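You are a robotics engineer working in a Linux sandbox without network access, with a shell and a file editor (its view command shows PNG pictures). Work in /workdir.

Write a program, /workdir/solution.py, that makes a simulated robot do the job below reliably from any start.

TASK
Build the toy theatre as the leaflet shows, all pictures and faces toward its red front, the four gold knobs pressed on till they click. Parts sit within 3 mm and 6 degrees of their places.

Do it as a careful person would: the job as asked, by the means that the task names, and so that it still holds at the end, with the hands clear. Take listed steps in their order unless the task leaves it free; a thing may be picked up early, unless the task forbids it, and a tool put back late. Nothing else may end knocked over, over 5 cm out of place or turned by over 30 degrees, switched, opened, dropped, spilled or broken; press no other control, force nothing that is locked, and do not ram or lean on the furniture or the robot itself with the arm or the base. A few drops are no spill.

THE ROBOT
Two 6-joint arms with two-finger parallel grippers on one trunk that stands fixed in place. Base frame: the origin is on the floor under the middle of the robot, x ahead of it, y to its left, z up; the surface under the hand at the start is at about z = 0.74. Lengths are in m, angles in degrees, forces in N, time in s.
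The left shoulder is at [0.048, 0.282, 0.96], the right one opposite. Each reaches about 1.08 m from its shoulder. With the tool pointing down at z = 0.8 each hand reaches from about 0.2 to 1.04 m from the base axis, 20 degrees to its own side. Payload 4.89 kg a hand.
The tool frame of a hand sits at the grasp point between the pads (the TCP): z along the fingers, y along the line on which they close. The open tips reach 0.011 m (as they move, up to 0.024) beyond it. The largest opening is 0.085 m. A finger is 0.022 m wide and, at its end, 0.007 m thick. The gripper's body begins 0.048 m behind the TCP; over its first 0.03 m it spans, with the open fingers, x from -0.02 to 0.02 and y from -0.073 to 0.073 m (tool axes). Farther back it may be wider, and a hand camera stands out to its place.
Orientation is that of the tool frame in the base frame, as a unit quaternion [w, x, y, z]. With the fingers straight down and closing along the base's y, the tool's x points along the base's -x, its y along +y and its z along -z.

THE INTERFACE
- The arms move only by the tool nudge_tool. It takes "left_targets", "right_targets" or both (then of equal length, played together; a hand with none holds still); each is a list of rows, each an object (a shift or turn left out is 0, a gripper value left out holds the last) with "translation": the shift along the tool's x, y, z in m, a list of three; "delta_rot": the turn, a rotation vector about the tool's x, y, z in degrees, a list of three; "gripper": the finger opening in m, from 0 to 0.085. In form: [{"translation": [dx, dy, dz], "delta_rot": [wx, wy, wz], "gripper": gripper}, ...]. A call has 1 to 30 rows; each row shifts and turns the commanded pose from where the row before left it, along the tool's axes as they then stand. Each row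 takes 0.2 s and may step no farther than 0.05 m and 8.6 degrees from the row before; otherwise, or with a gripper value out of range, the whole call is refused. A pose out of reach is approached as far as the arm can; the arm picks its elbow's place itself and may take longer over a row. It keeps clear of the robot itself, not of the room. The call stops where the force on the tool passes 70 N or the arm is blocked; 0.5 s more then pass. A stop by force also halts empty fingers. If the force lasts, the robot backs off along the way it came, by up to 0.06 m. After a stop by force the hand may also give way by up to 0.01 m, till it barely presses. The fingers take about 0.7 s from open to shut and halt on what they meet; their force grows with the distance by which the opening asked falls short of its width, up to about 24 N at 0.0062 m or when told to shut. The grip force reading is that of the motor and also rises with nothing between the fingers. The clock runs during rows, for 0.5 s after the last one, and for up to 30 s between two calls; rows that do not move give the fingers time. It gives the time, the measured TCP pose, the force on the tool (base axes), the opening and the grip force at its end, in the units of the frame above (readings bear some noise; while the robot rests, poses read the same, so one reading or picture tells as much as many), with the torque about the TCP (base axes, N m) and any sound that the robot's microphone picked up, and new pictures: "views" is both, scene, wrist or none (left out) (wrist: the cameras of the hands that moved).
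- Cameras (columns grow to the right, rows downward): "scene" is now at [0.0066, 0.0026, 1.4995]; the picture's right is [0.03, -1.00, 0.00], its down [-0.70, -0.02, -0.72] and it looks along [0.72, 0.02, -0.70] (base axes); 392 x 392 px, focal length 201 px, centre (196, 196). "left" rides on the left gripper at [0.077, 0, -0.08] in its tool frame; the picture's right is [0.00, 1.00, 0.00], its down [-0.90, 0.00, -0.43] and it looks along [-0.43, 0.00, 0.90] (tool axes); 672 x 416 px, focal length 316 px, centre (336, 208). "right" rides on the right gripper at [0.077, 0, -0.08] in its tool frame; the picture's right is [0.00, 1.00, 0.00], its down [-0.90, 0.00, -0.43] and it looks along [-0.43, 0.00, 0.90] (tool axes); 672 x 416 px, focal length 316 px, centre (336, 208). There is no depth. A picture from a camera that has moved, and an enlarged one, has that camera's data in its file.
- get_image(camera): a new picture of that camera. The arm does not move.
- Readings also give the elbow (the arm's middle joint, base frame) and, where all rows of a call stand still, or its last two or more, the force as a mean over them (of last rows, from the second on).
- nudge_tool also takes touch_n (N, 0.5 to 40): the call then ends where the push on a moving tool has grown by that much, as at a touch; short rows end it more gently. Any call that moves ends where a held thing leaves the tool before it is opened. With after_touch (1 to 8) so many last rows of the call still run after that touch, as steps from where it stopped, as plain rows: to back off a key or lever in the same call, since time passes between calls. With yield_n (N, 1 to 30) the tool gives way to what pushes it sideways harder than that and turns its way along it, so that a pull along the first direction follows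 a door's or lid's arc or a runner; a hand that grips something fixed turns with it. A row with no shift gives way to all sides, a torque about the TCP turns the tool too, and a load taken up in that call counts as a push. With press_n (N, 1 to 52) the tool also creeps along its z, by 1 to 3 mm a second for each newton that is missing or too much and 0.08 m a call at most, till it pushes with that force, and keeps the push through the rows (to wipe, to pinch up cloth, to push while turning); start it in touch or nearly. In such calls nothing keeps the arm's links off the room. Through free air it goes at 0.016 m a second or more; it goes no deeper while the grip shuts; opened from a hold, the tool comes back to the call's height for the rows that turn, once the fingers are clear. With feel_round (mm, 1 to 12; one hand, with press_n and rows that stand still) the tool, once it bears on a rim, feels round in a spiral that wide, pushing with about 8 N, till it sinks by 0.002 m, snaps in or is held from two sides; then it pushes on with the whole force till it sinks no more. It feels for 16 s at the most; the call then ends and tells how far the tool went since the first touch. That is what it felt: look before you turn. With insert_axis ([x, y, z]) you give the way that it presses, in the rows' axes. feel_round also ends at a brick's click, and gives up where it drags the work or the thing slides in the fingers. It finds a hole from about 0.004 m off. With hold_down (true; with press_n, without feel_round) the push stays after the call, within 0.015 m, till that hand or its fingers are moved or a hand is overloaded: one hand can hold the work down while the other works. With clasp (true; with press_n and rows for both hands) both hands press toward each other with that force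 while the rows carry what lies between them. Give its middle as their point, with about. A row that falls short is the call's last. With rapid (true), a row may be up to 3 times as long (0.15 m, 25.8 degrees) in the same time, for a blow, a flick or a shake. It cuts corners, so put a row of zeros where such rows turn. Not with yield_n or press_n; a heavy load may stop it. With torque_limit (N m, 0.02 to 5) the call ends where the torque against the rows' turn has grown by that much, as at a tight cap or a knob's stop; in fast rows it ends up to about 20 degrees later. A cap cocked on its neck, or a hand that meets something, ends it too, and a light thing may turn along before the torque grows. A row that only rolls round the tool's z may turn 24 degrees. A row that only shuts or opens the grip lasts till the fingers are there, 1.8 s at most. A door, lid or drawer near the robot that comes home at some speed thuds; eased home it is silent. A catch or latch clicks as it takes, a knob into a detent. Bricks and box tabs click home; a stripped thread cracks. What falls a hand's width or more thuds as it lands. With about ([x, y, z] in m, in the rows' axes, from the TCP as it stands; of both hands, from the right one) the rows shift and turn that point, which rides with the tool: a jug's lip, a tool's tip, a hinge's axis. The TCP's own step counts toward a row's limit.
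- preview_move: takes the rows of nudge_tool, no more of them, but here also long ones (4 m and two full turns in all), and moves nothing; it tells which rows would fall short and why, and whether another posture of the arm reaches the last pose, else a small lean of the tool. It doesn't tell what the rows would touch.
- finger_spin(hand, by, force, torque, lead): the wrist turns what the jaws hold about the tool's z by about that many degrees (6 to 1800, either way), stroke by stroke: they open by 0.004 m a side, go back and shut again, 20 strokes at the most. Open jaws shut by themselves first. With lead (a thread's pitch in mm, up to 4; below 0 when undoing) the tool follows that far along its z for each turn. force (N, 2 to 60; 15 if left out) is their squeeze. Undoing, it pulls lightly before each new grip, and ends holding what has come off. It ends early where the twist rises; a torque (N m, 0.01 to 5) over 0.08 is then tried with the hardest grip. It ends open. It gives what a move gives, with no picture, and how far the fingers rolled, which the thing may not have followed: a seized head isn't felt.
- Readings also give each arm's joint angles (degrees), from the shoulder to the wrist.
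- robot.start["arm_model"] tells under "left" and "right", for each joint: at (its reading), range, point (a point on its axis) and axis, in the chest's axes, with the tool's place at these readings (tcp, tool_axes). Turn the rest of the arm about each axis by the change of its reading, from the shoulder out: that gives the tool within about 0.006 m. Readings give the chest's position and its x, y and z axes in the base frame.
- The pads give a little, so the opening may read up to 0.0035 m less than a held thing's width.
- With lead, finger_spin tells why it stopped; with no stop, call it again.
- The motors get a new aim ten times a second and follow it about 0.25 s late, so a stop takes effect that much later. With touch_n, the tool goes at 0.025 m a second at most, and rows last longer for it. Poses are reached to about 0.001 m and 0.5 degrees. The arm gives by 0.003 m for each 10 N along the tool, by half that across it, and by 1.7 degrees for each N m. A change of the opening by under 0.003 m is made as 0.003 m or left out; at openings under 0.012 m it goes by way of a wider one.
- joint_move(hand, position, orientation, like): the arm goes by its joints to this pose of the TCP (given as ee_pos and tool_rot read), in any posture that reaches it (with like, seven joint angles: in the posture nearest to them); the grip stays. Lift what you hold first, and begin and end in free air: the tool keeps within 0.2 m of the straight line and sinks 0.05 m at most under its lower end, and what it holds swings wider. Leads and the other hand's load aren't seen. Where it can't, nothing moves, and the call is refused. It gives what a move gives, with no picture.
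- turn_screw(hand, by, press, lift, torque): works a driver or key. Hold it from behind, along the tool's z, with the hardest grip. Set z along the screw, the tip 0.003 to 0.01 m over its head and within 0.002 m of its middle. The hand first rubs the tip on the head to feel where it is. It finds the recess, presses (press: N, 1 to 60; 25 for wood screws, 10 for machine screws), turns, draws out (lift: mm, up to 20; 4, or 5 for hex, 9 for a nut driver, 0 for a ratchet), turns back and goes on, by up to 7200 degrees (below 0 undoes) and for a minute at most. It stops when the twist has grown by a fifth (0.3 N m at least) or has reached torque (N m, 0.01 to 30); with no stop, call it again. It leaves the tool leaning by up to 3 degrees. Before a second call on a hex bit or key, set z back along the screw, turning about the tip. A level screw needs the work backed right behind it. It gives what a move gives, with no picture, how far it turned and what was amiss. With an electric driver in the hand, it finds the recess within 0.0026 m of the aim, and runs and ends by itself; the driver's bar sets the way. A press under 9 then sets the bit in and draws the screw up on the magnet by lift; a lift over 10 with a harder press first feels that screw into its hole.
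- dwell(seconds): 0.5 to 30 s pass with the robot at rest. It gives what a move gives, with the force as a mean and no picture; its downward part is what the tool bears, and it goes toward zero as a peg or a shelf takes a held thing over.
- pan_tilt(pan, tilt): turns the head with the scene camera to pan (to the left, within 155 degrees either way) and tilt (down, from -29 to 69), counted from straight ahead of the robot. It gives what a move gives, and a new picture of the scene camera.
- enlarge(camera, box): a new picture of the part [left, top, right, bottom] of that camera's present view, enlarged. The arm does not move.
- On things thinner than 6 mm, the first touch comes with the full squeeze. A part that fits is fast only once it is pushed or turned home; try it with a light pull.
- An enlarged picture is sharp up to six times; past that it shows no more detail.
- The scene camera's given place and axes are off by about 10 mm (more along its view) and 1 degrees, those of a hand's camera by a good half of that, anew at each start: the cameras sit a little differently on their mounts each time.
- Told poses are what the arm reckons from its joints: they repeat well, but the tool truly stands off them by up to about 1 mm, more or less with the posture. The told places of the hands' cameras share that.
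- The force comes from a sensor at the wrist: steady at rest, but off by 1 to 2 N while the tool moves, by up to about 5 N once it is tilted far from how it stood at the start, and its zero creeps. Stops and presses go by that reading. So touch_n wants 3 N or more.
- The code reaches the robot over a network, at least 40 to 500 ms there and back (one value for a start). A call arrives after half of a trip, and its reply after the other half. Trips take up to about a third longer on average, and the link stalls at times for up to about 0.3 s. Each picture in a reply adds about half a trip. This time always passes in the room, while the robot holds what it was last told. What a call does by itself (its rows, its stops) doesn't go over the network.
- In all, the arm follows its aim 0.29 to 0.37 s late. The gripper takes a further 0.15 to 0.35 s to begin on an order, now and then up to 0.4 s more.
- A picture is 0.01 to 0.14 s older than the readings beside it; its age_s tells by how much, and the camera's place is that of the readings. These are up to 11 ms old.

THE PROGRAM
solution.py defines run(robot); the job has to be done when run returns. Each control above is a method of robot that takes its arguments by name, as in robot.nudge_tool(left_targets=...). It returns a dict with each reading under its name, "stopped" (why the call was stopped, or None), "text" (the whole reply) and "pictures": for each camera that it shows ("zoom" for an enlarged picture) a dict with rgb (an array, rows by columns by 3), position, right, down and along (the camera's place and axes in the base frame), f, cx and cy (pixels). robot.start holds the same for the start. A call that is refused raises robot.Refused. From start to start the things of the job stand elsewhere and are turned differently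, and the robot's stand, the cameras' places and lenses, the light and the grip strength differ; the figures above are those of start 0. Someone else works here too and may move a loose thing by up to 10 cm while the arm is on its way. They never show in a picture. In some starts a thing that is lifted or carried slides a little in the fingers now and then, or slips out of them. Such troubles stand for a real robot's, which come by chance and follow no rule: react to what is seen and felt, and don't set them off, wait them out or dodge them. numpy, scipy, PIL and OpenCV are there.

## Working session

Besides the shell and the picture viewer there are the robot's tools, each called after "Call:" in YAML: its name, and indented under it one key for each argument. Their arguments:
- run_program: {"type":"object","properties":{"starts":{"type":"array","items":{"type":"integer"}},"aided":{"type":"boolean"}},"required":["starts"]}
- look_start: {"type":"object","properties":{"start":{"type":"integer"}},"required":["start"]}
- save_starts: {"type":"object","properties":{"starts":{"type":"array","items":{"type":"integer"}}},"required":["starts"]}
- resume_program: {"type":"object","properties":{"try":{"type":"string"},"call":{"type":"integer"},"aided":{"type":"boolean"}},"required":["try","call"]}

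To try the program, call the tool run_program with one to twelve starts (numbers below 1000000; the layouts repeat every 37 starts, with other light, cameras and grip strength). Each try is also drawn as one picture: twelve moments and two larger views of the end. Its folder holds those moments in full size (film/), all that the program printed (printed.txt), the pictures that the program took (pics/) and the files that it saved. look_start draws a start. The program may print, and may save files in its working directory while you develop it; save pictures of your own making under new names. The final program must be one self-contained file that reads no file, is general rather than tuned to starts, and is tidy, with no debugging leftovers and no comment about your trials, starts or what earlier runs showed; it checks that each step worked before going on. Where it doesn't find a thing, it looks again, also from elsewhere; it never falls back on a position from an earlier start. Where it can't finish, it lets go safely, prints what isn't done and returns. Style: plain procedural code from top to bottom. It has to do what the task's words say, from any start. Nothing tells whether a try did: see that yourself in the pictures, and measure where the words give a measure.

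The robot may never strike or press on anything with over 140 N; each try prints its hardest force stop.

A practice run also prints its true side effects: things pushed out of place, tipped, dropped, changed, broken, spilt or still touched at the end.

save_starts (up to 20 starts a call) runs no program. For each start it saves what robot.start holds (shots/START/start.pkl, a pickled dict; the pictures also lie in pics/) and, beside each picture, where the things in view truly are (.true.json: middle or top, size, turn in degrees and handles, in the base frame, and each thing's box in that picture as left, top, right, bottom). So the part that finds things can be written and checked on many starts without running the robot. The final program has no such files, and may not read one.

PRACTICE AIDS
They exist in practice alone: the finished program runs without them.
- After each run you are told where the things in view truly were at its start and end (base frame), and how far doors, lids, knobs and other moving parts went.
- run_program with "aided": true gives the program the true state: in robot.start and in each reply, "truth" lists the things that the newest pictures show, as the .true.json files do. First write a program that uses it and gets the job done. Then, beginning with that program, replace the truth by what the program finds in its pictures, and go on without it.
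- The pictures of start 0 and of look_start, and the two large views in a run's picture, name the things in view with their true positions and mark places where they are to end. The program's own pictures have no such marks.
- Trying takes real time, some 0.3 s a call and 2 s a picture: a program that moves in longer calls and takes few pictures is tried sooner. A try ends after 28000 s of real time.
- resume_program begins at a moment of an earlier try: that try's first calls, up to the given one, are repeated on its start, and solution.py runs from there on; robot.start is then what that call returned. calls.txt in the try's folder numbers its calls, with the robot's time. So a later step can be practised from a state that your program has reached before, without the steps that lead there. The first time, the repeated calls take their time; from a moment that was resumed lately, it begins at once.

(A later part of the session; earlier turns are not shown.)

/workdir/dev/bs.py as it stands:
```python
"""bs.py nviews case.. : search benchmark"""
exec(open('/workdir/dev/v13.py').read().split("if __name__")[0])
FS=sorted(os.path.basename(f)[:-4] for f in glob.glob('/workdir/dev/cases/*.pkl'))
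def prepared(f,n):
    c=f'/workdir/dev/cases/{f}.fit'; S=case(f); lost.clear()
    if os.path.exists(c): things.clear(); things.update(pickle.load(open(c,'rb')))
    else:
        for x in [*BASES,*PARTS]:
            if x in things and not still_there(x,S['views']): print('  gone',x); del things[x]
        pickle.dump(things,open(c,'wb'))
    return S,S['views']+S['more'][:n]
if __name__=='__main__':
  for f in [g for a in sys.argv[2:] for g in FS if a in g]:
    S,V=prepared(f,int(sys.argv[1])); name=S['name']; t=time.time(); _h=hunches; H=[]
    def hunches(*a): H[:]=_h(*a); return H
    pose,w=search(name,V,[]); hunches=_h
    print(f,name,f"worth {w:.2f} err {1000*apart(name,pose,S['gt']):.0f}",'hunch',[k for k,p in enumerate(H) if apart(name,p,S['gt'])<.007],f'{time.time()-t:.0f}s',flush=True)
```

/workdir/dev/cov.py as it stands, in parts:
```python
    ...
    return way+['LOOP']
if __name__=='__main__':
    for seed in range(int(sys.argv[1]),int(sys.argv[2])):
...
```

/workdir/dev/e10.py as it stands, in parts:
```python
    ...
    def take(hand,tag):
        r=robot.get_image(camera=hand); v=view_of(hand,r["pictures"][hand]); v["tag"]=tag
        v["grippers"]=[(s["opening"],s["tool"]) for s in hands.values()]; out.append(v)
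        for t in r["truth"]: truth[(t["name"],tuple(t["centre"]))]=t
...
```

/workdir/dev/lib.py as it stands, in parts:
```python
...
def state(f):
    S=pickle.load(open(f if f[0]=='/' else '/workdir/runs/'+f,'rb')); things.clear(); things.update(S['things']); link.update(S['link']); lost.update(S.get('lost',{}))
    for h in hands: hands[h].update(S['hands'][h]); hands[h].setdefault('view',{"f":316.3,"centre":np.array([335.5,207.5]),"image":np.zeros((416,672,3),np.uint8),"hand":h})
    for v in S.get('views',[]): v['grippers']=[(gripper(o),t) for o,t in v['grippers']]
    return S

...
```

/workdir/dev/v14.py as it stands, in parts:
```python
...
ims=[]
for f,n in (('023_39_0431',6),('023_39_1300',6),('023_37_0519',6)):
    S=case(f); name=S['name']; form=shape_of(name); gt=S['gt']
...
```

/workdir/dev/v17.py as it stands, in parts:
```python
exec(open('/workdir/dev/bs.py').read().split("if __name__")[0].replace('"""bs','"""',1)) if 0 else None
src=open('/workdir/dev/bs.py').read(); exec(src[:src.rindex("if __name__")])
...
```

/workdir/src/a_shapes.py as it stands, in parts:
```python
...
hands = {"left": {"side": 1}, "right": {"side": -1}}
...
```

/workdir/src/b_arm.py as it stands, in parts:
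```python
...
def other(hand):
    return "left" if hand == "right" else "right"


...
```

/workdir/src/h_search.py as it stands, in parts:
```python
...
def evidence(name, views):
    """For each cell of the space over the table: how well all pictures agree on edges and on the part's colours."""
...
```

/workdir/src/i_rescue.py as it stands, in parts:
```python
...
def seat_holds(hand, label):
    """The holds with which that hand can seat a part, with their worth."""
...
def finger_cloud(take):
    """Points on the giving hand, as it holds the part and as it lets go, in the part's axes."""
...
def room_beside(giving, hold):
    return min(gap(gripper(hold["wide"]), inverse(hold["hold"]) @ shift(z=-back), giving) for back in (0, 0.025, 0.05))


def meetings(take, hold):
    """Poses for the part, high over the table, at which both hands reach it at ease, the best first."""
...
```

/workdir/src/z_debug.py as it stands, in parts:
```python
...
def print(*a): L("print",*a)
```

Call:
run_program:
  starts: [41,42,45,46,47,48,49,50]
  aided: true

```text
start 41: the program ran to its end; ended at 2326 s after 1242 calls; force stops 0; side effects: none; picture: runs/024_start41/film.png
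truly, at the start (base frame, m): theatre stage middle [0.772, 0.027, 0.758], turned -91.0 degrees; toadstool flat middle [0.646, 0.365, 0.774], turned -96.0 degrees; hill flat middle [0.711, 0.358, 0.773], turned -96.0 degrees; fir tree flat middle [0.783, 0.401, 0.801], turned -96.0 degrees; apple tree flat middle [0.773, 0.302, 0.8], turned -96.0 degrees; castle backdrop middle [0.852, 0.344, 0.808], turned -96.0 degrees; curtain flat middle [0.865, -0.231, 0.812], turned -92.0 degrees; curtain flat middle [0.861, -0.33, 0.812], turned -92.0 degrees; peg doll middle [0.613, -0.05, 0.767], turned -79.0 degrees; peg doll middle [0.529, -0.277, 0.772], turned 120.0 degrees; peg doll middle [0.727, -0.443, 0.766], turned 11.0 degrees; theatre post middle [0.783, -0.203, 0.827], turned -92.0 degrees; theatre post middle [0.781, -0.253, 0.827], turned -92.0 degrees; theatre post middle [0.779, -0.303, 0.827], turned -92.0 degrees; theatre post middle [0.777, -0.352, 0.827], turned -92.0 degrees; star gable middle [0.541, 0.016, 0.766], turned 81.0 degrees
truly, at the end (base frame, m): theatre stage middle [0.772, 0.027, 0.758], turned -91.0 degrees; toadstool flat middle [0.747, -0.03, 0.78], turned -91.0 degrees; hill flat middle [0.807, 0.027, 0.779], turned -91.0 degrees; fir tree flat middle [0.78, 0.094, 0.807], turned -91.0 degrees; apple tree flat middle [0.781, -0.038, 0.806], turned -91.0 degrees; castle backdrop middle [0.84, 0.027, 0.814], turned -91.0 degrees; curtain flat middle [0.709, -0.054, 0.818], turned -91.0 degrees; curtain flat middle [0.712, 0.111, 0.818], turned -91.0 degrees; peg doll middle [0.738, 0.068, 0.793], turned -127.0 degrees; peg doll middle [0.77, 0.032, 0.798], turned 119.0 degrees; peg doll middle [0.721, 0.01, 0.792], turned 70.0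 degrees; theatre post middle [0.839, 0.141, 0.827], turned 44.0 degrees; theatre post middle [0.835, -0.089, 0.827], turned -47.0 degrees; theatre post middle [0.706, -0.086, 0.827], turned -127.0 degrees; theatre post middle [0.709, 0.143, 0.827], turned 59.0 degrees; star gable middle [0.708, 0.029, 0.917], turned -91.0 degrees

start 42: the program ran to its end; ended at 3866 s after 1713 calls; force stops 0; side effects: th backdrop on the floor; th gable on the floor; picture: runs/024_start42/film.png
truly, at the start (base frame, m): theatre stage middle [0.698, 0.046, 0.758], turned -91.0 degrees; toadstool flat middle [0.615, 0.305, 0.774], turned -90.0 degrees; hill flat middle [0.68, 0.305, 0.773], turned -90.0 degrees; fir tree flat middle [0.748, 0.355, 0.801], turned -90.0 degrees; apple tree flat middle [0.747, 0.255, 0.8], turned -90.0 degrees; castle backdrop middle [0.822, 0.305, 0.808], turned -90.0 degrees; curtain flat middle [0.799, -0.218, 0.812], turned -116.0 degrees; curtain flat middle [0.756, -0.308, 0.812], turned -116.0 degrees; peg doll middle [0.831, -0.043, 0.767], turned -177.0 degrees; peg doll middle [0.901, -0.308, 0.772], turned 113.0 degrees; peg doll middle [0.914, -0.404, 0.766], turned 146.0 degrees; theatre post middle [0.735, -0.159, 0.827], turned -116.0 degrees; theatre post middle [0.714, -0.204, 0.827], turned -116.0 degrees; theatre post middle [0.692, -0.249, 0.827], turned -116.0 degrees; theatre post middle [0.67, -0.294, 0.827], turned -116.0 degrees; star gable middle [0.549, 0.041, 0.766], turned -90.0 degrees
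truly, at the end (base frame, m): theatre stage middle [0.626, -0.007, 0.758], turned -52.0 degrees; toadstool flat middle [0.642, -0.067, 0.78], turned -52.0 degrees; hill flat middle [0.654, 0.013, 0.779], turned -52.0 degrees; fir tree flat middle [0.594, 0.05, 0.807], turned -52.0 degrees; apple tree flat middle [0.67, -0.057, 0.806], turned -52.0 degrees; castle backdrop middle [0.368, 0.826, 0.002], turned -128.0 degrees; curtain flat middle [0.63, -0.109, 0.818], turned -52.0 degrees; curtain flat middle [0.526, 0.021, 0.818], turned -52.0 degrees; peg doll middle [0.626, -0.036, 0.777], turned 57.0 degrees; peg doll middle [0.622, -0.005, 0.798], turned 137.0 degrees; peg doll middle [0.602, -0.054, 0.794], turned 49.0 degrees; theatre post middle [0.735, -0.159, 0.827], turned -116.0 degrees; theatre post middle [0.713, -0.204, 0.827], turned -116.0 degrees; theatre post middle [0.692, -0.249, 0.827], turned -116.0 degrees; theatre post middle [0.67, -0.294, 0.827], turned -116.0 degrees; star gable middle [0.273, -0.022, 0.043], turned 173.0 degrees

start 45: the program ran to its end; ended at 3750 s after 1699 calls; force stops 0; side effects: none; picture: runs/024_start45/film.png
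truly, at the start (base frame, m): theatre stage middle [0.802, 0.018, 0.758], turned -81.0 degrees; hill flat middle [0.79, 0.311, 0.773], turned -96.0 degrees; fir tree flat middle [0.863, 0.353, 0.801], turned -96.0 degrees; apple tree flat middle [0.852, 0.254, 0.8], turned -96.0 degrees; castle backdrop middle [0.932, 0.296, 0.808], turned -96.0 degrees; curtain flat middle [0.967, -0.217, 0.812], turned -88.0 degrees; curtain flat middle [0.97, -0.317, 0.812], turned -88.0 degrees; peg doll middle [0.781, -0.167, 0.767], turned 36.0 degrees; peg doll middle [0.65, -0.195, 0.772], turned 146.0 degrees; peg doll middle [0.954, -0.081, 0.766], turned 86.0 degrees; theatre post middle [0.883, -0.194, 0.827], turned -88.0 degrees; theatre post middle [0.885, -0.244, 0.827], turned -88.0 degrees; theatre post middle [0.886, -0.294, 0.827], turned -88.0 degrees; theatre post middle [0.888, -0.344, 0.827], turned -88.0 degrees; star gable middle [0.67, 0.02, 0.766], turned -92.0 degrees; back bar middle [0.778, -0.33, 0.745], turned -96.0 degrees
truly, at the end (base frame, m): theatre stage middle [0.8, 0.018, 0.758], turned -82.0 degrees; toadstool flat middle [0.785, -0.042, 0.78], turned -81.0 degrees; hill flat middle [0.834, 0.024, 0.779], turned -82.0 degrees; fir tree flat middle [0.798, 0.085, 0.807], turned -82.0 degrees; apple tree flat middle [0.817, -0.046, 0.806], turned -82.0 degrees; castle backdrop middle [0.867, 0.028, 0.814], turned -82.0 degrees; curtain flat middle [0.751, -0.072, 0.818], turned -82.0 degrees; curtain flat middle [0.727, 0.091, 0.818], turned -81.0 degrees; peg doll middle [0.76, 0.053, 0.793], turned -49.0 degrees; peg doll middle [0.797, 0.022, 0.798], turned 156.0 degrees; peg doll middle [0.752, -0.007, 0.792], turned 99.0 degrees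; theatre post middle [0.848, 0.142, 0.827], turned -128.0 degrees; theatre post middle [0.881, -0.086, 0.827], turned 39.0 degrees; theatre post middle [0.719, 0.123, 0.827], turned 99.0 degrees; theatre post middle [0.753, -0.105, 0.827], turned -171.0 degrees; star gable middle [0.736, 0.008, 0.917], turned -82.0 degrees

start 46: the program ran to its end; ended at 3109 s after 1630 calls; force stops 0; side effects: none; picture: runs/024_start46/film.png
truly, at the start (base frame, m): theatre stage middle [0.569, 0.022, 0.758], turned -111.0 degrees; toadstool flat middle [0.426, 0.37, 0.774], turned -107.0 degrees; hill flat middle [0.488, 0.352, 0.773], turned -107.0 degrees; fir tree flat middle [0.567, 0.38, 0.801], turned -107.0 degrees; apple tree flat middle [0.538, 0.284, 0.8], turned -107.0 degrees; castle backdrop middle [0.624, 0.311, 0.808], turned -107.0 degrees; curtain flat middle [0.565, -0.236, 0.812], turned -69.0 degrees; curtain flat middle [0.601, -0.329, 0.812], turned -69.0 degrees; peg doll middle [0.783, -0.297, 0.767], turned 19.0 degrees; peg doll middle [0.414, -0.005, 0.772], turned 166.0 degrees; peg doll middle [0.335, -0.266, 0.766], turned 75.0 degrees; theatre post middle [0.479, -0.242, 0.827], turned -69.0 degrees; theatre post middle [0.497, -0.289, 0.827], turned -69.0 degrees; theatre post middle [0.515, -0.336, 0.827], turned -69.0 degrees; theatre post middle [0.533, -0.382, 0.827], turned -69.0 degrees; star gable middle [0.351, 0.015, 0.766], turned -96.0 degrees
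truly, at the end (base frame, m): theatre stage middle [0.569, 0.023, 0.758], turned -111.0 degrees; toadstool flat middle [0.527, -0.023, 0.78], turned -111.0 degrees; hill flat middle [0.601, 0.011, 0.779], turned -111.0 degrees; fir tree flat middle [0.599, 0.082, 0.807], turned -111.0 degrees; apple tree flat middle [0.553, -0.042, 0.806], turned -111.0 degrees; castle backdrop middle [0.629, 0.0, 0.814], turned -111.0 degrees; curtain flat middle [0.482, -0.033, 0.818], turned -111.0 degrees; curtain flat middle [0.537, 0.123, 0.818], turned -111.0 degrees; peg doll middle [0.551, 0.073, 0.793], turned 104.0 degrees; peg doll middle [0.569, 0.027, 0.798], turned -169.0 degrees; peg doll middle [0.514, 0.024, 0.792], turned 68.0 degrees; theatre post middle [0.468, -0.062, 0.827], turned -180.0 degrees; theatre post middle [0.549, 0.153, 0.827], turned 39.0 degrees; theatre post middle [0.671, 0.107, 0.827], turned 24.0 degrees; theatre post middle [0.59, -0.108, 0.827], turned 10.0 degrees; star gable middle [0.508, 0.045, 0.917], turned -111.0 degrees

start 47: the program did not end by itself; ended at 687 s after 371 calls; force stops 0; side effects: none; picture: runs/024_start47/film.png
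truly, at the start (base frame, m): theatre stage middle [0.849, 0.069, 0.758], turned 4.0 degrees; toadstool flat middle [0.728, 0.375, 0.774], turned -104.0 degrees; hill flat middle [0.792, 0.36, 0.773], turned -104.0 degrees; fir tree flat middle [0.869, 0.392, 0.801], turned -104.0 degrees; apple tree flat middle [0.845, 0.295, 0.8], turned -104.0 degrees; castle backdrop middle [0.93, 0.326, 0.808], turned -104.0 degrees; curtain flat middle [0.915, -0.281, 0.812], turned -110.0 degrees; curtain flat middle [0.881, -0.375, 0.812], turned -110.0 degrees; peg doll middle [0.819, -0.137, 0.767], turned -28.0 degrees; peg doll middle [0.937, -0.091, 0.772], turned 132.0 degrees; peg doll middle [0.758, -0.155, 0.766], turned -128.0 degrees; theatre post middle [0.845, -0.229, 0.827], turned -110.0 degrees; theatre post middle [0.828, -0.276, 0.827], turned -110.0 degrees; theatre post middle [0.811, -0.323, 0.827], turned -110.0 degrees; theatre post middle [0.794, -0.37, 0.827], turned -110.0 degrees; star gable middle [0.64, 0.066, 0.766], turned -71.0 degrees
truly, at the end (base frame, m): theatre stage middle [0.745, -0.012, 0.758], turned 5.0 degrees; toadstool flat middle [0.805, -0.031, 0.78], turned 5.0 degrees; hill flat middle [0.743, 0.022, 0.779], turned 5.0 degrees; fir tree flat middle [0.868, 0.393, 0.801], turned -104.0 degrees; apple tree flat middle [0.844, 0.296, 0.8], turned -104.0 degrees; castle backdrop middle [0.928, 0.327, 0.808], turned -104.0 degrees; curtain flat middle [0.915, -0.281, 0.812], turned -110.0 degrees; curtain flat middle [0.881, -0.375, 0.812], turned -110.0 degrees; peg doll middle [0.709, -0.051, 0.793], turned -109.0 degrees; peg doll middle [0.742, -0.014, 0.798], turned 92.0 degrees; peg doll middle [0.768, -0.062, 0.792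], turned -138.0 degrees; theatre post middle [0.845, -0.229, 0.827], turned -110.0 degrees; theatre post middle [0.828, -0.276, 0.827], turned -110.0 degrees; theatre post middle [0.811, -0.323, 0.827], turned -110.0 degrees; theatre post middle [0.794, -0.37, 0.827], turned -110.0 degrees; star gable middle [0.62, -0.25, 0.766], turned -90.0 degrees

start 48: the program did not end by itself; ended at 349 s after 206 calls; force stops 0; side effects: none; picture: runs/024_start48/film.png
truly, at the start (base frame, m): theatre stage middle [0.852, 0.014, 0.758], turned 175.0 degrees; toadstool flat middle [0.744, 0.298, 0.774], turned -102.0 degrees; hill flat middle [0.808, 0.285, 0.773], turned -102.0 degrees; fir tree flat middle [0.884, 0.319, 0.801], turned -102.0 degrees; apple tree flat middle [0.863, 0.222, 0.8], turned -102.0 degrees; castle backdrop middle [0.947, 0.255, 0.808], turned -102.0 degrees; curtain flat middle [0.824, -0.251, 0.812], turned -88.0 degrees; curtain flat middle [0.827, -0.351, 0.812], turned -88.0 degrees; peg doll middle [0.892, -0.155, 0.767], turned 124.0 degrees; peg doll middle [0.755, -0.121, 0.772], turned 98.0 degrees; peg doll middle [0.587, -0.132, 0.766], turned -135.0 degrees; theatre post middle [0.739, -0.229, 0.827], turned -88.0 degrees; theatre post middle [0.741, -0.279, 0.827], turned -88.0 degrees; theatre post middle [0.743, -0.329, 0.827], turned -88.0 degrees; theatre post middle [0.745, -0.378, 0.827], turned -88.0 degrees; star gable middle [0.668, -0.044, 0.766], turned -91.0 degrees
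truly, at the end (base frame, m): theatre stage middle [0.762, -0.029, 0.758], turned 175.0 degrees; toadstool flat middle [0.744, 0.298, 0.774], turned -102.0 degrees; hill flat middle [0.808, 0.285, 0.773], turned -102.0 degrees; fir tree flat middle [0.884, 0.319, 0.801], turned -102.0 degrees; apple tree flat middle [0.863, 0.222, 0.8], turned -102.0 degrees; castle backdrop middle [0.947, 0.255, 0.808], turned -102.0 degrees; curtain flat middle [0.824, -0.251, 0.812], turned -88.0 degrees; curtain flat middle [0.827, -0.351, 0.812], turned -88.0 degrees; peg doll middle [0.951, -0.155, 0.751], turned 80.0 degrees; peg doll middle [0.767, -0.027, 0.798], turned 50.0 degrees; peg doll middle [0.749, 0.025, 0.792], turned -125.0 degrees; theatre post middle [0.739, -0.229, 0.827], turned -88.0 degrees; theatre post middle [0.741, -0.279, 0.827], turned -88.0 degrees; theatre post middle [0.743, -0.329, 0.827], turned -88.0 degrees; theatre post middle [0.745, -0.378, 0.827], turned -88.0 degrees; star gable middle [0.906, -0.324, 0.766], turned -99.0 degrees

start 49: the program ran to its end; ended at 1013 s after 511 calls; force stops 0; side effects: none; picture: runs/024_start49/film.png
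truly, at the start (base frame, m): theatre stage middle [0.853, 0.015, 0.758], turned -121.0 degrees; toadstool flat middle [0.722, 0.338, 0.774], turned -96.0 degrees; hill flat middle [0.787, 0.331, 0.773], turned -96.0 degrees; fir tree flat middle [0.86, 0.373, 0.801], turned -96.0 degrees; apple tree flat middle [0.848, 0.274, 0.8], turned -96.0 degrees; castle backdrop middle [0.928, 0.315, 0.808], turned -96.0 degrees; curtain flat middle [0.927, -0.217, 0.812], turned -84.0 degrees; curtain flat middle [0.938, -0.316, 0.812], turned -84.0 degrees; peg doll middle [1.051, -0.287, 0.767], turned -174.0 degrees; peg doll middle [0.623, -0.087, 0.772], turned -166.0 degrees; peg doll middle [0.749, -0.353, 0.766], turned 114.0 degrees; theatre post middle [0.841, -0.201, 0.827], turned -84.0 degrees; theatre post middle [0.847, -0.251, 0.827], turned -84.0 degrees; theatre post middle [0.852, -0.3, 0.827], turned -84.0 degrees; theatre post middle [0.857, -0.35, 0.827], turned -84.0 degrees; star gable middle [0.671, 0.047, 0.766], turned -92.0 degrees
truly, at the end (base frame, m): theatre stage middle [0.749, -0.004, 0.758], turned -121.0 degrees; toadstool flat middle [0.722, 0.338, 0.774], turned -96.0 degrees; hill flat middle [0.787, 0.331, 0.773], turned -96.0 degrees; fir tree flat middle [0.86, 0.373, 0.801], turned -96.0 degrees; apple tree flat middle [0.848, 0.274, 0.8], turned -96.0 degrees; castle backdrop middle [0.928, 0.315, 0.808], turned -96.0 degrees; curtain flat middle [0.927, -0.217, 0.812], turned -84.0 degrees; curtain flat middle [0.938, -0.316, 0.812], turned -84.0 degrees; peg doll middle [0.741, -0.265, 0.751], turned 86.0 degrees; peg doll middle [0.749, 0.001, 0.798], turned -152.0 degrees; peg doll middle [0.695, 0.006, 0.792], turned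 110.0 degrees; theatre post middle [0.841, -0.201, 0.827], turned -84.0 degrees; theatre post middle [0.847, -0.251, 0.827], turned -84.0 degrees; theatre post middle [0.852, -0.3, 0.827], turned -84.0 degrees; theatre post middle [0.857, -0.35, 0.827], turned -84.0 degrees; star gable middle [0.65, 0.171, 0.766], turned -100.0 degrees

start 50: the program ran to its end; ended at 3731 s after 1587 calls; force stops 0; side effects: none; picture: runs/024_start50/film.png
truly, at the start (base frame, m): theatre stage middle [0.787, -0.027, 0.758], turned 4.0 degrees; toadstool flat middle [0.678, 0.251, 0.774], turned -84.0 degrees; hill flat middle [0.743, 0.258, 0.773], turned -84.0 degrees; fir tree flat middle [0.805, 0.315, 0.801], turned -84.0 degrees; apple tree flat middle [0.815, 0.216, 0.8], turned -84.0 degrees; castle backdrop middle [0.884, 0.273, 0.808], turned -84.0 degrees; curtain flat middle [0.844, -0.216, 0.812], turned -77.0 degrees; curtain flat middle [0.867, -0.313, 0.812], turned -77.0 degrees; peg doll middle [0.583, -0.29, 0.767], turned 75.0 degrees; peg doll middle [0.736, -0.47, 0.772], turned -121.0 degrees; peg doll middle [0.686, -0.493, 0.766], turned -11.0 degrees; theatre post middle [0.757, -0.211, 0.827], turned -77.0 degrees; theatre post middle [0.769, -0.26, 0.827], turned -77.0 degrees; theatre post middle [0.78, -0.308, 0.827], turned -77.0 degrees; theatre post middle [0.792, -0.357, 0.827], turned -77.0 degrees; star gable middle [0.601, -0.033, 0.766], turned -89.0 degrees
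truly, at the end (base frame, m): theatre stage middle [0.787, -0.027, 0.758], turned 4.0 degrees; toadstool flat middle [0.846, -0.047, 0.78], turned 4.0 degrees; hill flat middle [0.785, 0.007, 0.779], turned 4.0 degrees; fir tree flat middle [0.72, -0.024, 0.807], turned 4.0 degrees; apple tree flat middle [0.852, -0.014, 0.806], turned 4.0 degrees; castle backdrop middle [0.8, 0.288, 0.76], turned -84.0 degrees; curtain flat middle [0.708, -0.093, 0.818], turned 4.0 degrees; curtain flat middle [0.873, -0.084, 0.818], turned 4.0 degrees; peg doll middle [0.749, -0.065, 0.793], turned 107.0 degrees; peg doll middle [0.783, -0.029, 0.798], turned -167.0 degrees; peg doll middle [0.808, -0.078, 0.792], turned -7.0 degrees; theatre post middle [0.753, -0.203, 0.828], turned -79.0 degrees; theatre post middle [0.767, -0.271, 0.827], turned -86.0 degrees; theatre post middle [0.78, -0.308, 0.827], turned -77.0 degrees; theatre post middle [0.791, -0.357, 0.827], turned -77.0 degrees; star gable middle [0.601, -0.033, 0.766], turned -89.0 degrees
```

```bash
cd /workdir; cp -r src src_024; cd runs; for s in 47 48 49; do echo "--- $s"; cat 024_start$s/printed.txt | tail -5 | cut -c1-300; tail -8 024_start$s/log.txt | cut -c1-200; done
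```

```text
--- 47
[306 576 96]   meas 0.71 off [0.1, -0.2, -0.1] [0.4, -0.2, 0.1] chg [-0.1, 0.2, -0.1] [0.2, 0.1, -0.0] stage [0.0, 0.1, 0.0]
[311 583 96]   meas 0.79 off [0.1, -0.5, 0.1] [0.1, 0.2, 0.0] chg [-0.3, -0.2, 0.1] [-0.4, 0.4, -0.1] stage [-0.2, 0.0, -0.0]
[311 583 96] == apple tree
[311 583 96]  plan apple tree left lean 3 worth 0.97 w 4
[315 590 97] !! look_at the apple tree is not where it was
[315 590 97] print Mishap: the apple tree is not where it was
[319 597 97] -- look again
[347 630 109]   search apple tree 6v 0.56 [0.846, 0.296, 0.8] up [0.02, 0.07, 1.0]
--- 48
[159 285 47] == queen
[159 285 48]  plan queen right lean 0 worth 0.94 w 24
[165 298 48]   look 0.94 [0.7, -1.9, 0.0] [0.0, 0.0, 0.0]
[171 312 48]   grip 23.5 [0.1, 0.0, 1.6]
[176 318 48]  DROPPED queen [0.893, -0.156, 0.856] 2 10
[176 318 48] !! go practice drop
[176 318 48] print Mishap: practice drop
[180 324 48] -- look again
--- 49
[482 961 209]  put down [0.713, -0.265] 180.0 tilt 90.0 lean 17.0
[484 967 209]    carry low point [35.0]
[485 972 209]    stop: row 21 (right): the force on the tool change [] [0.7229, -0.265, 0.7676] [0.0, 0.0, 0.2]
[487 975 209]    stop: row 3 (right): the force on the tool changed [] [0.7228, -0.2647, 0.7676] [0.1, 0.0, -0.6]
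[511 1012 224]   search queen 6v 1.47 [0.741, -0.265, 0.751] up [1.0, 0.0, -0.07]
[511 1012 225]   enter queen {'fallen': True} [0.741, -0.265, 0.751] up [1.0, 0.0, -0.08] low -0.0 ('peg doll', [0.1, -0.2, -0.1])
[511 1012 225] print Not done: queen, hill, toadstool, apple tree, fir, left curtain, right curtain, backdrop, back left post, back right post, front left post, front right post, back bar, gable, back
[511 1012 225] end
```

```bash
cd /workdir/runs; for s in 41 42 45 46 50; do echo "--- $s"; grep -E "DROPPED|GAVE UP|Mishap|not found|Traceback| rake " 024_start$s/log.txt | grep -v "practice drop" | cut -c1-150 | awk '{k=$4 $5 $6 $7 $8 $9 $10 $11; if (k!=last) print; last=k}' | head -40; done
```

```text
--- 41
[131 217 31]  DROPPED queen [0.613, -0.051, 0.841] 1 16
[228 404 70]  DROPPED hill [0.806, 0.027, 0.921] 12 15
[293 546 121]  DROPPED toadstool [0.644, 0.365, 0.839] 1 15
[477 857 174]  DROPPED curtain 1 [0.833, -0.2, 0.885] 2 8
[715 1303 265]  DROPPED post 3 [0.772, -0.305, 0.901] 1 15
[789 1431 321]  rake post 3
[789 1431 336]   rake plan right [0.617, -0.375, 0.778] lean 0.0 way [0.0, 100.0, 0.0]
[811 1509 346]  rake post 3
[811 1509 353]   rake plan right [0.617, -0.324, 0.778] lean 0.0 way [0.0, 30.0, 0.0]
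[939 1746 376]  DROPPED gable [0.603, 0.022, 0.963] 13 28
[1179 2211 480]  DROPPED knob 4 [0.706, -0.085, 0.946] 22 22
--- 42
[68 110 22] print Mishap: the right hand lost what it held
[237 446 99]  DROPPED queen [0.687, 0.07, 0.881] 15 19
[384 718 156]  DROPPED toadstool [0.613, 0.304, 0.872] 2 13
[566 1030 211]  DROPPED curtain 2 [0.75, -0.305, 0.912] 2 21
[718 1306 269]  DROPPED backdrop [0.788, 0.156, 0.881] 5 9
[786 1469 323] print Mishap: the left hand fell short
[906 1772 456] print Mishap: the left hand lost what it held
[1090 2216 636]   not found gable
[1245 2606 784]   not found toadstool
[1400 3047 979]   not found hill
[1556 3454 1159]   not found fir
[1713 3866 1325]   not found apple tree
[1713 3866 1325] GAVE UP late
--- 45
[139 269 37]  DROPPED queen [0.774, -0.093, 0.882] 4 10
[335 645 89]  DROPPED fir [0.863, 0.353, 0.874] 1 9
[446 905 165] print Mishap: the right hand lost what it held
[556 1172 242]  DROPPED curtain 2 [0.728, 0.092, 0.86] 9 9
[608 1274 302]  rake curtain 2
[608 1274 323]   rake plan left [0.714, 0.031, 0.793] lean 0.0 way [-0.0, -100.0, 0.0]
[664 1437 376]  rake curtain 2
[664 1437 387]   rake plan left [0.702, 0.006, 0.776] lean 18.0 way [-0.0, -100.0, 0.0]
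[719 1608 421]  rake curtain 2
[719 1608 429]   rake plan left [0.701, -0.076, 0.768] lean 0.0 way [-0.0, -100.0, 0.0]
[777 1774 463]  rake curtain 2
[777 1774 469]   rake plan right [0.704, -0.089, 0.77] lean 18.0 way [-0.0, -100.0, 0.0]
[877 2014 490]  DROPPED curtain 1 [0.827, -0.157, 1.01] 8 15
[1106 2460 554]  DROPPED post 3 [0.777, -0.095, 1.001] 13 26
[1265 2774 603]  DROPPED gable [0.664, 0.015, 0.866] 2 8
[1334 2938 652] print Mishap: the right hand lost what it held
[1524 3371 773]  DROPPED knob 3 [0.646, 0.235, 0.82] 3 14
--- 46
[70 107 21]  DROPPED green doll [0.514, 0.026, 0.829] 12 12
[196 327 63]  DROPPED hill [0.486, 0.354, 0.921] 3 16
[325 588 162]  DROPPED toadstool [0.425, 0.371, 0.84] 1 15
[475 884 238]  DROPPED fir [0.565, 0.383, 0.873] 1 14
[769 1422 344]  DROPPED post 1 [0.469, -0.081, 0.901] 9 11
[947 1743 407]  DROPPED gable [0.351, 0.017, 0.898] 3 11
[1090 2014 470]  DROPPED knob 4 [0.453, 0.045, 0.972] 13 23
[1400 2685 626] print Mishap: the back right knob gets no nearer to its seat
[1472 2814 654] print Mishap: the fingers missed the knob 1
--- 50
[100 170 28]  DROPPED wizard [0.736, -0.469, 0.878] 2 21
[345 605 103]  DROPPED fir [0.796, 0.287, 0.874] 2 14
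[463 835 155]  DROPPED curtain 2 [0.863, -0.316, 0.885] 1 13
[551 1046 230] print Mishap: the right hand lost what it held
[709 1356 295]  DROPPED backdrop [0.879, 0.273, 0.874] 1 16
[849 1706 460]  rake backdrop
[849 1706 483]   rake plan left [0.835, 0.283, 0.787] lean 0.0 way [-26.0, 15.0, 0.0]
[882 1796 500]  rake backdrop
[882 1796 513]   rake plan left [0.842, 0.292, 0.785] lean 0.0 way [-29.0, 8.0, 0.0]
[916 1888 531]  rake backdrop
[916 1888 543]   rake plan left [0.804, 0.27, 0.785] lean 0.0 way [26.0, 15.0, 0.0]
[952 1986 561]  rake backdrop
[952 1986 573]   rake plan left [0.808, 0.289, 0.785] lean 0.0 way [-29.0, 8.0, 0.0]
[985 2083 591]  rake backdrop
[985 2083 602]   rake plan left [0.795, 0.286, 0.785] lean 0.0 way [-30.0, 0.0, 0.0]
[1040 2216 642]  rake backdrop
[1040 2216 655]   rake plan left [0.813, 0.287, 0.785] lean 0.0 way [-30.0, 0.0, 0.0]
[1117 2430 724]  rake backdrop
[1117 2430 737]   rake plan left [0.82, 0.298, 0.785] lean 0.0 way [-29.0, -8.0, 0.0]
[1197 2651 812]  rake backdrop
[1197 2651 824]   rake plan left [0.805, 0.313, 0.785] lean 0.0 way [-30.0, 0.0, 0.0]
[1275 2860 896] print Mishap: the backdrop gets no nearer to its seat
[1368 3104 1007]  rake backdrop
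[1368 3104 1020]   rake plan left [0.793, 0.28, 0.785] lean 0.0 way [-30.0, 0.0, 0.0]
[1442 3310 1098]  rake backdrop
[1442 3310 1114]   rake plan left [0.848, 0.299, 0.785] lean 0.0 way [-29.0, -8.0, 0.0]
[1474 3399 1136]  rake backdrop
[1474 3399 1151]   rake plan left [0.806, 0.272, 0.785] lean 0.0 way [-30.0, 0.0, 0.0]
[1574 3675 1259]  rake backdrop
[1574 3675 1273]   rake plan left [0.791, 0.333, 0.785] lean 0.0 way [-29.0, -8.0, 0.0]
[1585 3727 1273] GAVE UP late
```

```bash
cd /workdir/runs; ls -la 024_start47 | grep -v -E "\.pkl|\.jpg" ; tail -c 600 024_start47/printed.txt; echo; tail -3 024_start47/calls.txt | cut -c1-200; tail -c 600 024_start48/printed.txt; tail -3 024_start48/calls.txt | cut -c1-200; cat /sys/fs/cgroup/memory.max /sys/fs/cgroup/memory.events /sys/fs/cgroup/memory.peak 2>/dev/null; free -m; df -h /workdir | tail -1; echo; grep -n -E "==|plan|put down|Mishap|GAVE|enter|DROP|take up|hand over|!!" 024_start49/log.txt | sed -n '8,60p' | cut -c1-170
```

```text
total 87392
drwxr-xr-x  4 agent agent     4096 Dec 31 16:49 .
drwxr-xr-x 88 agent agent     4096 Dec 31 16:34 ..
-rw-r--r--  1 agent agent     8379 Jan  1  1970 calls.txt
drwxr-xr-x  2 agent agent     4096 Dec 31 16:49 film
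-rw-r--r--  1 agent agent  1230283 Jan  1  1970 film.png
-rw-r--r--  1 agent agent     5865 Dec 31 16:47 log.txt
drwxr-xr-x  2 agent agent    12288 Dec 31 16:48 pics
-rw-r--r--  1 agent agent        0 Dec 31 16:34 printed.txt
-rw-r--r--  1 agent agent   142998 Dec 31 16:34 solution.py

369 682.6 s enlarge
370 682.9 s preview_move
371 687.4 s nudge_tool
204 346.4 s nudge_tool
205 346.5 s preview_move
206 349.0 s nudge_tool
               total        used        free      shared  buff/cache   available
Mem:            3984         363        3636          13         216        3620
Swap:              0           0           0
/dev/vda        252G   17G   65G  21% /

25:[103 216 39]  plan green doll right lean 0 worth 1.00 w 24
34:[137 273 43] == wizard
35:[137 273 43]  plan wizard right lean 0 worth 0.99 w 24
43:[166 321 47] == queen
44:[166 321 51]  plan queen right lean 24 worth -0.37 w 20.5
47:[178 354 52]  put down [0.92, -0.43] -105.0 tilt 0.0 lean 24.0
52:[187 378 53]  plan queen right lean 12 worth 0.93 w 24
56:[199 405 54]  DROPPED queen [0.789, -0.097, 0.981] 14 22
57:[199 405 54] !! go practice drop
58:[199 405 54] print Mishap: practice drop
62:[253 502 86]   enter queen {'fallen': True} [0.832, -0.131, 0.751] up [1.0, 0.0, -0.08] low -0.1 ('peg doll', [0.8, 1.0, -0.2])
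64:[253 502 86] == queen
65:[253 502 86]  take up queen
66:[253 502 97]  plan queen right lean 0 worth 0.97 w 24 loose
69:[263 552 97]  hand over from right
70:[263 552 102] !! hand_over the hands find no way to pass the queen
71:[263 552 102] print Mishap: the hands find no way to pass the queen
79:[292 592 105] == queen
80:[292 592 105]  hand over from right
81:[292 592 111] !! hand_over the hands find no way to pass the queen
82:[292 592 111] print Mishap: the hands find no way to pass the queen
89:[318 628 114] == queen
91:[318 628 116]  put down [0.713, -0.265] 180.0 tilt 90.0 lean 5.0
96:[347 681 131]   enter queen {'fallen': True} [0.741, -0.264, 0.751] up [1.0, 0.0, -0.08] low -0.1 ('peg doll', [0.1, -0.1, -0.2])
97:[347 681 131]  take up queen
98:[347 681 141]  plan queen right lean 0 worth 0.98 w 24 loose
101:[357 726 141]  hand over from right
102:[357 726 146] !! hand_over the hands find no way to pass the queen
103:[357 726 146] print Mishap: the hands find no way to pass the queen
111:[386 765 150] == queen
112:[386 765 150]  hand over from right
113:[386 765 156] !! hand_over the hands find no way to pass the queen
114:[386 765 156] print Mishap: the hands find no way to pass the queen
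121:[412 801 159] == queen
123:[412 801 162]  put down [0.713, -0.265] 180.0 tilt 90.0 lean 4.0
128:[441 861 178]   enter queen {'fallen': True} [0.74, -0.265, 0.751] up [1.0, 0.0, -0.08] low -0.0 ('peg doll', [-0.2, 0.2, -0.1])
129:[441 861 178]  take up queen
130:[441 861 191]  plan queen right lean 12 worth 0.96 w 24 loose
133:[451 910 191]  hand over from right
134:[451 910 197] !! hand_over the hands find no way to pass the queen
135:[451 910 197] print Mishap: the hands find no way to pass the queen
143:[480 950 200] == queen
144:[480 950 200]  hand over from right
145:[480 950 206] !! hand_over the hands find no way to pass the queen
146:[480 950 206] print Mishap: the hands find no way to pass the queen
147:[480 950 206] GAVE UP queen
149:[482 961 209]  put down [0.713, -0.265] 180.0 tilt 90.0 lean 17.0
154:[511 1012 225]   enter queen {'fallen': True} [0.741, -0.265, 0.751] up [1.0, 0.0, -0.08] low -0.0 ('peg doll', [0.1, -0.2, -0.1])
```

```bash
cd /workdir/runs; sed -n '/DROPPED backdrop/,/not found gable/p' 024_start42/log.txt | grep -v "carry low" | cut -c1-220 | head -50
```

```text
[718 1306 269]  DROPPED backdrop [0.788, 0.156, 0.881] 5 9
[718 1306 269] !! go practice drop
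[718 1306 269] print Mishap: practice drop
[722 1313 269] -- look again
[748 1338 291]   search backdrop 6v 1.22 [0.845, 0.144, 0.754] up [-0.13, -0.99, 0.03]
[771 1400 320]   search backdrop 12v 1.32 [0.845, 0.145, 0.755] up [-0.12, -0.99, 0.01]
[771 1400 321]   enter backdrop {'fallen': True} [0.846, 0.145, 0.753] up [-0.12, -0.99, 0.0] low 0.0 ('castle backdrop', [1.0, -0.4, 0.4])
[771 1400 321]    missing []
[771 1400 321] == backdrop
[771 1400 321]  take up backdrop
[771 1400 322]  plan backdrop left lean 53 worth 0.01 w 4 loose
[775 1437 322]   look 0.91 [-0.9, 0.1, -0.8] [-0.0, -0.0, 0.0]
[781 1456 322]   grip 12.5 [2.0, 0.0, 6.7]
[783 1460 322]  hand over from left
[786 1469 323]    short left 8.7 goal [0.492, -0.05, 1.184, -36.846, -11.478, -53.476] at [0.491, -0.056, 1.177, -36.217, -11.361, -53.672]
[786 1469 323] !! go the left hand fell short
[786 1469 323] print Mishap: the left hand fell short
[788 1471 323] -- look again
[814 1497 344]   search backdrop 6v 0.68 [0.557, 0.216, 0.879] up [0.5, 0.06, 0.87]
[837 1563 372]   search backdrop 12v 0.43 [0.609, 0.099, 0.802] up [0.01, -0.2, -0.98]
[845 1601 372]    stop:  ['heard: thud'] [0.4905, -0.0063, 0.9915] [-1.3, 2.8, -0.5]
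[859 1616 397]   search backdrop 18v 0.41 [0.54, -0.001, 0.806] up [-0.01, -0.05, -1.0]
[882 1677 426]   search backdrop 24v 0.34 [0.643, -0.063, 0.77] up [-0.12, 0.98, -0.14]
[904 1739 456]   search backdrop 24v 0.54 [0.823, 0.303, 0.823] up [-0.01, -0.0, -1.0]
[906 1772 456]    stop: row 18 (left): the held thing left the tool; ['heard: thud'] [0.5721, -0.1025, 1.0012] [-2.6, 1.0, -0.9]
[906 1772 456] !! send the left hand lost what it held
[906 1772 456] print Mishap: the left hand lost what it held
[907 1773 456]    stop:  ['heard: thud, thud'] [0.5719, -0.1023, 1.0012] [-2.9, 0.7, -0.8]
[908 1774 456] -- look again
[934 1799 475]   search gable 6v 0.46 [0.586, -0.065, 0.78] up [0.04, 0.26, 0.96]
[956 1851 496]   search gable 12v 0.40 [0.581, -0.041, 0.751] up [0.01, 0.99, -0.1]
[978 1906 520]   search gable 18v 0.41 [0.578, -0.04, 0.775] up [-0.02, 0.67, 0.74]
[1000 1960 548]   search gable 24v 0.40 [0.579, -0.041, 0.773] up [-0.02, 0.76, 0.65]
[1022 2022 576]   search gable 24v 0.40 [0.579, -0.04, 0.772] up [-0.01, 0.81, 0.58]
[1044 2085 606]   search gable 24v 0.43 [0.575, -0.052, 0.77] up [-0.0, -0.09, 1.0]
[1068 2155 635]   search gable 24v 0.33 [0.573, -0.052, 0.77] up [-0.01, -0.06, 1.0]
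[1090 2216 636]   not found gable
```

```bash
cd /workdir/dev; dmesg 2>/dev/null | tail -5; cat > /tmp/q.py <<'E'
import resource
src=open('/workdir/dev/bs.py').read(); exec(src[:src.rindex("if __name__")])
r=lambda:resource.getrusage(resource.RUSAGE_SELF).ru_maxrss//1024
print(r()); S,V=prepared('023_39_0431',6); print(r()); evidence(S['name'],V); print(r()); hunches(S['name'],V,12); print(r())
E
python3 /tmp/q.py; python3 - <<'E'
src=open('/workdir/dev/cov.py').read(); exec(src[:src.rindex("if __name__")])
S=state('024_start49/h0263.pkl'); giver,label=S['args']; name=hands[giver]['load']; take={**hands[giver]["plan"], "hold": hands[giver]["hold"]}
print(take['width'],take['hold'],hands[giver]['plan']['hold'])
H=seat_holds(other(giver),label); print(len(H),sorted({(h['width'],round(h['worth'],2)) for h in H}))
for t in (take,hands[giver]['plan'],{**hands[giver]['plan'],'width':24}):
    g=finger_cloud(t); print(np.sort([round(room_beside(g,h),4) for h in H])[::-1][:10])
E
cd ../runs; for p in "45 446" "45 1334" "50 551" "42 68"; do set -- $p; echo "-- $p"; grep -B9 -m1 -E "^\[$2 .*lost what" 024_start$1/log.txt | cut -c1-170; done
```

```text
96
117
946
948
24.599999999999998 [[-0.081  0.    -0.997  0.015]
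 [ 0.    -1.    -0.    -0.   ]
 [-0.997 -0.     0.081  0.016]
 [ 0.     0.     0.     1.   ]] [[-0.076  0.    -0.997  0.014]
 [ 0.    -1.    -0.    -0.   ]
 [-0.997 -0.     0.076  0.016]
 [ 0.     0.     0.     1.   ]]
528 [(20.5, 0.18), (20.5, 0.28), (20.5, 0.36), (20.5, 0.42), (20.5, 0.46), (20.5, 0.5), (24, np.float64(0.68)), (24, np.float64(0.78)), (24, np.float64(0.86)), (24, np.float64(0.92)), (24, np.float64(0.96))]
[0.01  0.01  0.009 0.009 0.009 0.009 0.009 0.009 0.009 0.009]
[0.011 0.011 0.01  0.01  0.01  0.01  0.01  0.01  0.01  0.01 ]
[0.011 0.011 0.01  0.01  0.01  0.01  0.01  0.01  0.01  0.01 ]
-- 45 446
[424 862 162]   meas 0.92 off [-0.5, 1.3, 41.7] [0.1, 0.0, 0.1] chg [-0.1, 0.5, -0.3] [0.1, 0.0, -0.1] stage [0.3, -0.3, -0.0]
[428 866 163]   meas 0.88 off [-0.8, 0.3, 17.3] [0.3, 0.2, 0.0] chg [-0.3, 0.7, -0.3] [0.3, 0.2, -0.1] stage [-0.1, 0.1, 0.0]
[433 875 164]   meas 0.88 off [-0.4, 0.1, 0.9] [0.2, 0.1, -0.1] chg [-0.2, 0.6, -0.2] [0.2, 0.0, -0.3] stage [0.1, -0.0, 0.0]
[438 883 165]   meas 0.93 off [-0.4, -0.0, 0.7] [-0.0, -0.3, -0.3] chg [-0.0, -0.1, 0.7] [-0.2, -0.3, -0.2] stage [-0.0, 0.1, 0.0]
[438 883 165] == left curtain
[438 883 165]  plan curtain 2 right lean 5 worth 0.97 w 4
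[442 892 165]   look 0.95 [-1.2, -2.3, -0.3] [-0.6, 0.2, -0.4]
[445 902 165]   grip 3.8 [-0.4, -0.4, 0.7]
[446 905 165]    stop: row 7 (right): the held thing left the tool; [] [0.9212, -0.3318, 0.8926] [-0.4, 0.3, -0.5]
[446 905 165] !! send the right hand lost what it held
-- 45 1334
[1295 2815 626]   search gable 6v 1.21 [0.666, 0.015, 0.766] up [-0.0, -0.02, 1.0]
[1317 2879 651]   search gable 12v 1.21 [0.666, 0.014, 0.767] up [-0.01, -0.01, 1.0]
[1317 2879 652]   enter gable {'fallen': False} [0.665, 0.014, 0.766] up [0.0, 0.0, 1.0] low 0.0 ('star gable', [0.2, -0.5, 0.0])
[1317 2879 652]    missing []
[1317 2879 652] == gable
[1320 2908 652]  plan gable right lean 0 worth 0.97 w 4
[1326 2919 652]   look 0.98 [-0.2, -1.1, 0.0] [0.0, 0.0, 0.1]
[1330 2932 652]   grip 3.8 [-0.7, 0.2, 0.8]
[1334 2938 652]    stop: row 7 (right): the held thing left the tool; ['heard: thud'] [0.6644, 0.0148, 0.9802] [-0.7, 0.0, -0.5]
[1334 2938 652] !! send the right hand lost what it held
-- 50 551
[517 925 197]   search curtain 2 12v 1.21 [0.86, -0.314, 0.811] up [-0.0, 0.1, 0.99]
[539 994 229]   search curtain 2 18v 1.32 [0.859, -0.315, 0.812] up [0.0, 0.11, 0.99]
[539 994 229]   enter curtain 2 {'on': 'right rack', 'seat': None, 'done': True} [0.859, -0.315, 0.812] up [0.0, 0.1, 0.99] low 6.0 ('curtain flat', [0.4, -0.4, -0.1])
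[539 994 229]    missing []
[539 994 229] == left curtain
[539 994 229]  plan curtain 1 right lean 2 worth 0.97 w 4
[543 1030 230]   look 0.89 [0.4, -1.9, 0.0] [-0.5, -0.0, 0.3]
[547 1040 230]   grip 4.0 [0.8, -0.7, 1.2]
[551 1046 230]    stop: row 7 (right): the held thing left the tool; [] [0.7955, -0.1786, 0.9457] [1.5, -1.2, 1.2]
[551 1046 230] !! send the right hand lost what it held
-- 42 68
[1 0 1]    preview every row is in reach
[56 69 17] == room
[56 69 20] == green doll
[56 69 21]  plan green doll right lean 0 worth 0.99 w 24
[60 90 21]   look 0.88 [0.3, 0.4, 0.0] [0.0, 0.0, 0.0]
[64 102 21]   grip 23.7 [-0.4, 0.2, 0.5]
[66 106 21] drops ['back bar', 'back right knob', 'backdrop', 'front left post', 'left curtain', 'queen', 'toadstool']
[68 110 22]    stop: row 11 (right): the held thing left the tool ['heard: thud'] [0.8158, -0.2449, 0.9558] [-0.1, -0.2, 0.3]
[68 110 22] !! send the right hand lost what it held
```

```bash
cd /workdir/dev; python3 - <<'E'
src=open('/workdir/dev/cov.py').read(); exec(src[:src.rindex("if __name__")])
S=state('024_start49/h0263.pkl'); giver,label=S['args']; name=hands[giver]['load']; take={**hands[giver]["plan"], "hold": hands[giver]["hold"]}
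H=seat_holds(other(giver),label); g=finger_cloud(take)
rooms = [(room_beside(g, hold), hold) for hold in H]
for room, hold in sorted(rooms, key=lambda r: -min(r[0] / 0.025, 1) - r[1]["worth"])[:8]: print(round(room,4),hold['width'],round(hold['worth'],2),len(meetings(take,hold)))
E
cd ../runs; sed -n '/DROPPED knob/,$p' 024_start46/log.txt | grep -E "==|plan|put down|Mishap|GAVE|enter|DROP|hand over|grip|heard" | cut -c1-150 | head -70
```

```text
0.0015 24 0.92 6
0.0015 24 0.92 6
-0.0012 24 0.96 6
-0.0012 24 0.96 6
-0.0012 24 0.96 6
-0.0012 24 0.96 6
0.0099 20.5 0.5 6
0.0099 20.5 0.5 6
[1090 2014 470]  DROPPED knob 4 [0.453, 0.045, 0.972] 13 23
[1090 2014 470] print Mishap: practice drop
[1140 2083 489]   enter knob 4 {'fallen': True} [0.398, 0.164, 0.75] up [0.0, -0.0, -1.0] low 0.0 ('curtain flat', [-139.5, 41.0, -68.0])
[1140 2083 489] == back right knob
[1140 2083 503]  plan knob 4 left lean 0 worth 0.99 w 18
[1148 2123 503]   grip 18.0 [-1.1, 0.9, 0.3]
[1150 2126 503]  put down [0.665, 0.215] 0.1 tilt 180.0 lean 0.0
[1179 2175 511]   enter knob 4 {'fallen': True} [0.664, 0.215, 0.75] up [0.0, 0.0, -1.0] low 0.0 ('theatre post', [-7.4, 108.1, -77.0])
[1179 2175 534]  plan knob 4 left lean 36 worth -1.11 w 18
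[1187 2221 534]   grip 17.2 [-2.3, -2.0, -0.5]
[1189 2224 534]  put down [0.735, 0.41] 180.0 tilt 90.0 lean 54.0
[1218 2276 542]   enter knob 4 {'fallen': True} [0.724, 0.412, 0.749] up [0.99, 0.0, -0.11] low -0.0 ('theatre post', [52.7, 305.4, -77.8])
[1218 2276 551]  plan knob 4 left lean 0 worth 0.99 w 18
[1225 2308 551]   grip 18.0 [-0.5, 1.0, 0.4]
[1227 2311 551]  put down [0.735, 0.41] 0.0 tilt 90.0 lean 6.0
[1257 2360 559]   enter knob 4 {'fallen': True} [0.723, 0.411, 0.749] up [0.99, -0.0, -0.12] low -0.0 ('theatre post', [52.0, 303.6, -77.8])
[1257 2360 569]  plan knob 4 left lean 12 worth 0.97 w 18
[1265 2394 569]   grip 18.0 [-1.5, 1.4, 4.0]
[1267 2397 569]  put down [0.735, 0.41] 0.0 tilt 90.0 lean 6.0
[1296 2445 577]   enter knob 4 {'fallen': True} [0.724, 0.411, 0.749] up [0.99, -0.0, -0.1] low -0.0 ('theatre post', [53.0, 303.5, -77.8])
[1296 2445 590]  plan knob 4 left lean 0 worth 0.94 w 18
[1304 2484 590]   grip 18.0 [-1.0, 1.4, 0.4]
[1306 2487 590]  put down [0.685, 0.455] 180.0 tilt 90.0 lean 6.0
[1335 2540 598]   enter knob 4 {'fallen': True} [0.695, 0.455, 0.749] up [0.99, 0.0, -0.1] low -0.2 ('theatre post', [146.4, 302.2, -78.0])
[1335 2540 602]  plan knob 4 left lean 55 worth 0.28 w 18
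[1343 2567 602]   grip 18.0 [0.4, 2.6, 2.3]
[1345 2570 602]  put down [0.425, 0.155] -165.0 tilt 0.0 lean 41.0
[1375 2629 611]   enter knob 4 {'fallen': False} [0.424, 0.155, 0.75] up [-0.0, 0.0, 1.0] low 0.0 ('curtain flat', [-113.2, 31.7, -68.0])
[1375 2629 621]  plan knob 4 left lean 0 worth 0.73 w 18
[1382 2662 621]   grip 17.2 [-0.7, 1.4, 0.2]
[1400 2685 626] print Mishap: the back right knob gets no nearer to its seat
[1452 2759 648]   enter knob 4 {'on': 'stage', 'seat': 'back right knob', 'done': False} [0.59, -0.107, 0.913] up [0.01, -0.01, 1.0] low 162.6 ('theat
[1452 2759 648] == back right knob
[1460 2785 648]    stop:  ['heard: snap'] [0.5912, -0.1058, 0.9442] [0.9, 0.9, 23.5]
[1462 2788 648] == front left knob
[1462 2788 654]  plan knob 1 right lean 0 worth 0.73 w 18
[1472 2814 654] print Mishap: the fingers missed the knob 1
[1547 2947 691]   enter knob 1 {'fallen': False} [0.338, 0.217, 0.75] up [-0.0, 0.0, 1.0] low 0.0 ('curtain flat', [-198.7, 94.3, -68.0])
[1547 2947 691] == front left knob
[1547 2947 697]  plan knob 2 right lean 0 worth 0.73 w 18
[1556 2989 698]   grip 17.2 [0.4, 0.3, 0.5]
[1585 3033 706]    stop:  ['heard: snap'] [0.5491, 0.1544, 0.9446] [0.9, 0.5, 14.1]
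[1587 3036 706] == front right knob
[1587 3036 709]  plan knob 1 right lean 0 worth 0.73 w 18
[1595 3057 709]   grip 17.6 [1.0, 0.6, 0.7]
[1624 3098 715]    stop:  ['heard: snap'] [0.4705, -0.0587, 0.9441] [0.9, 0.2, 26.9]
```

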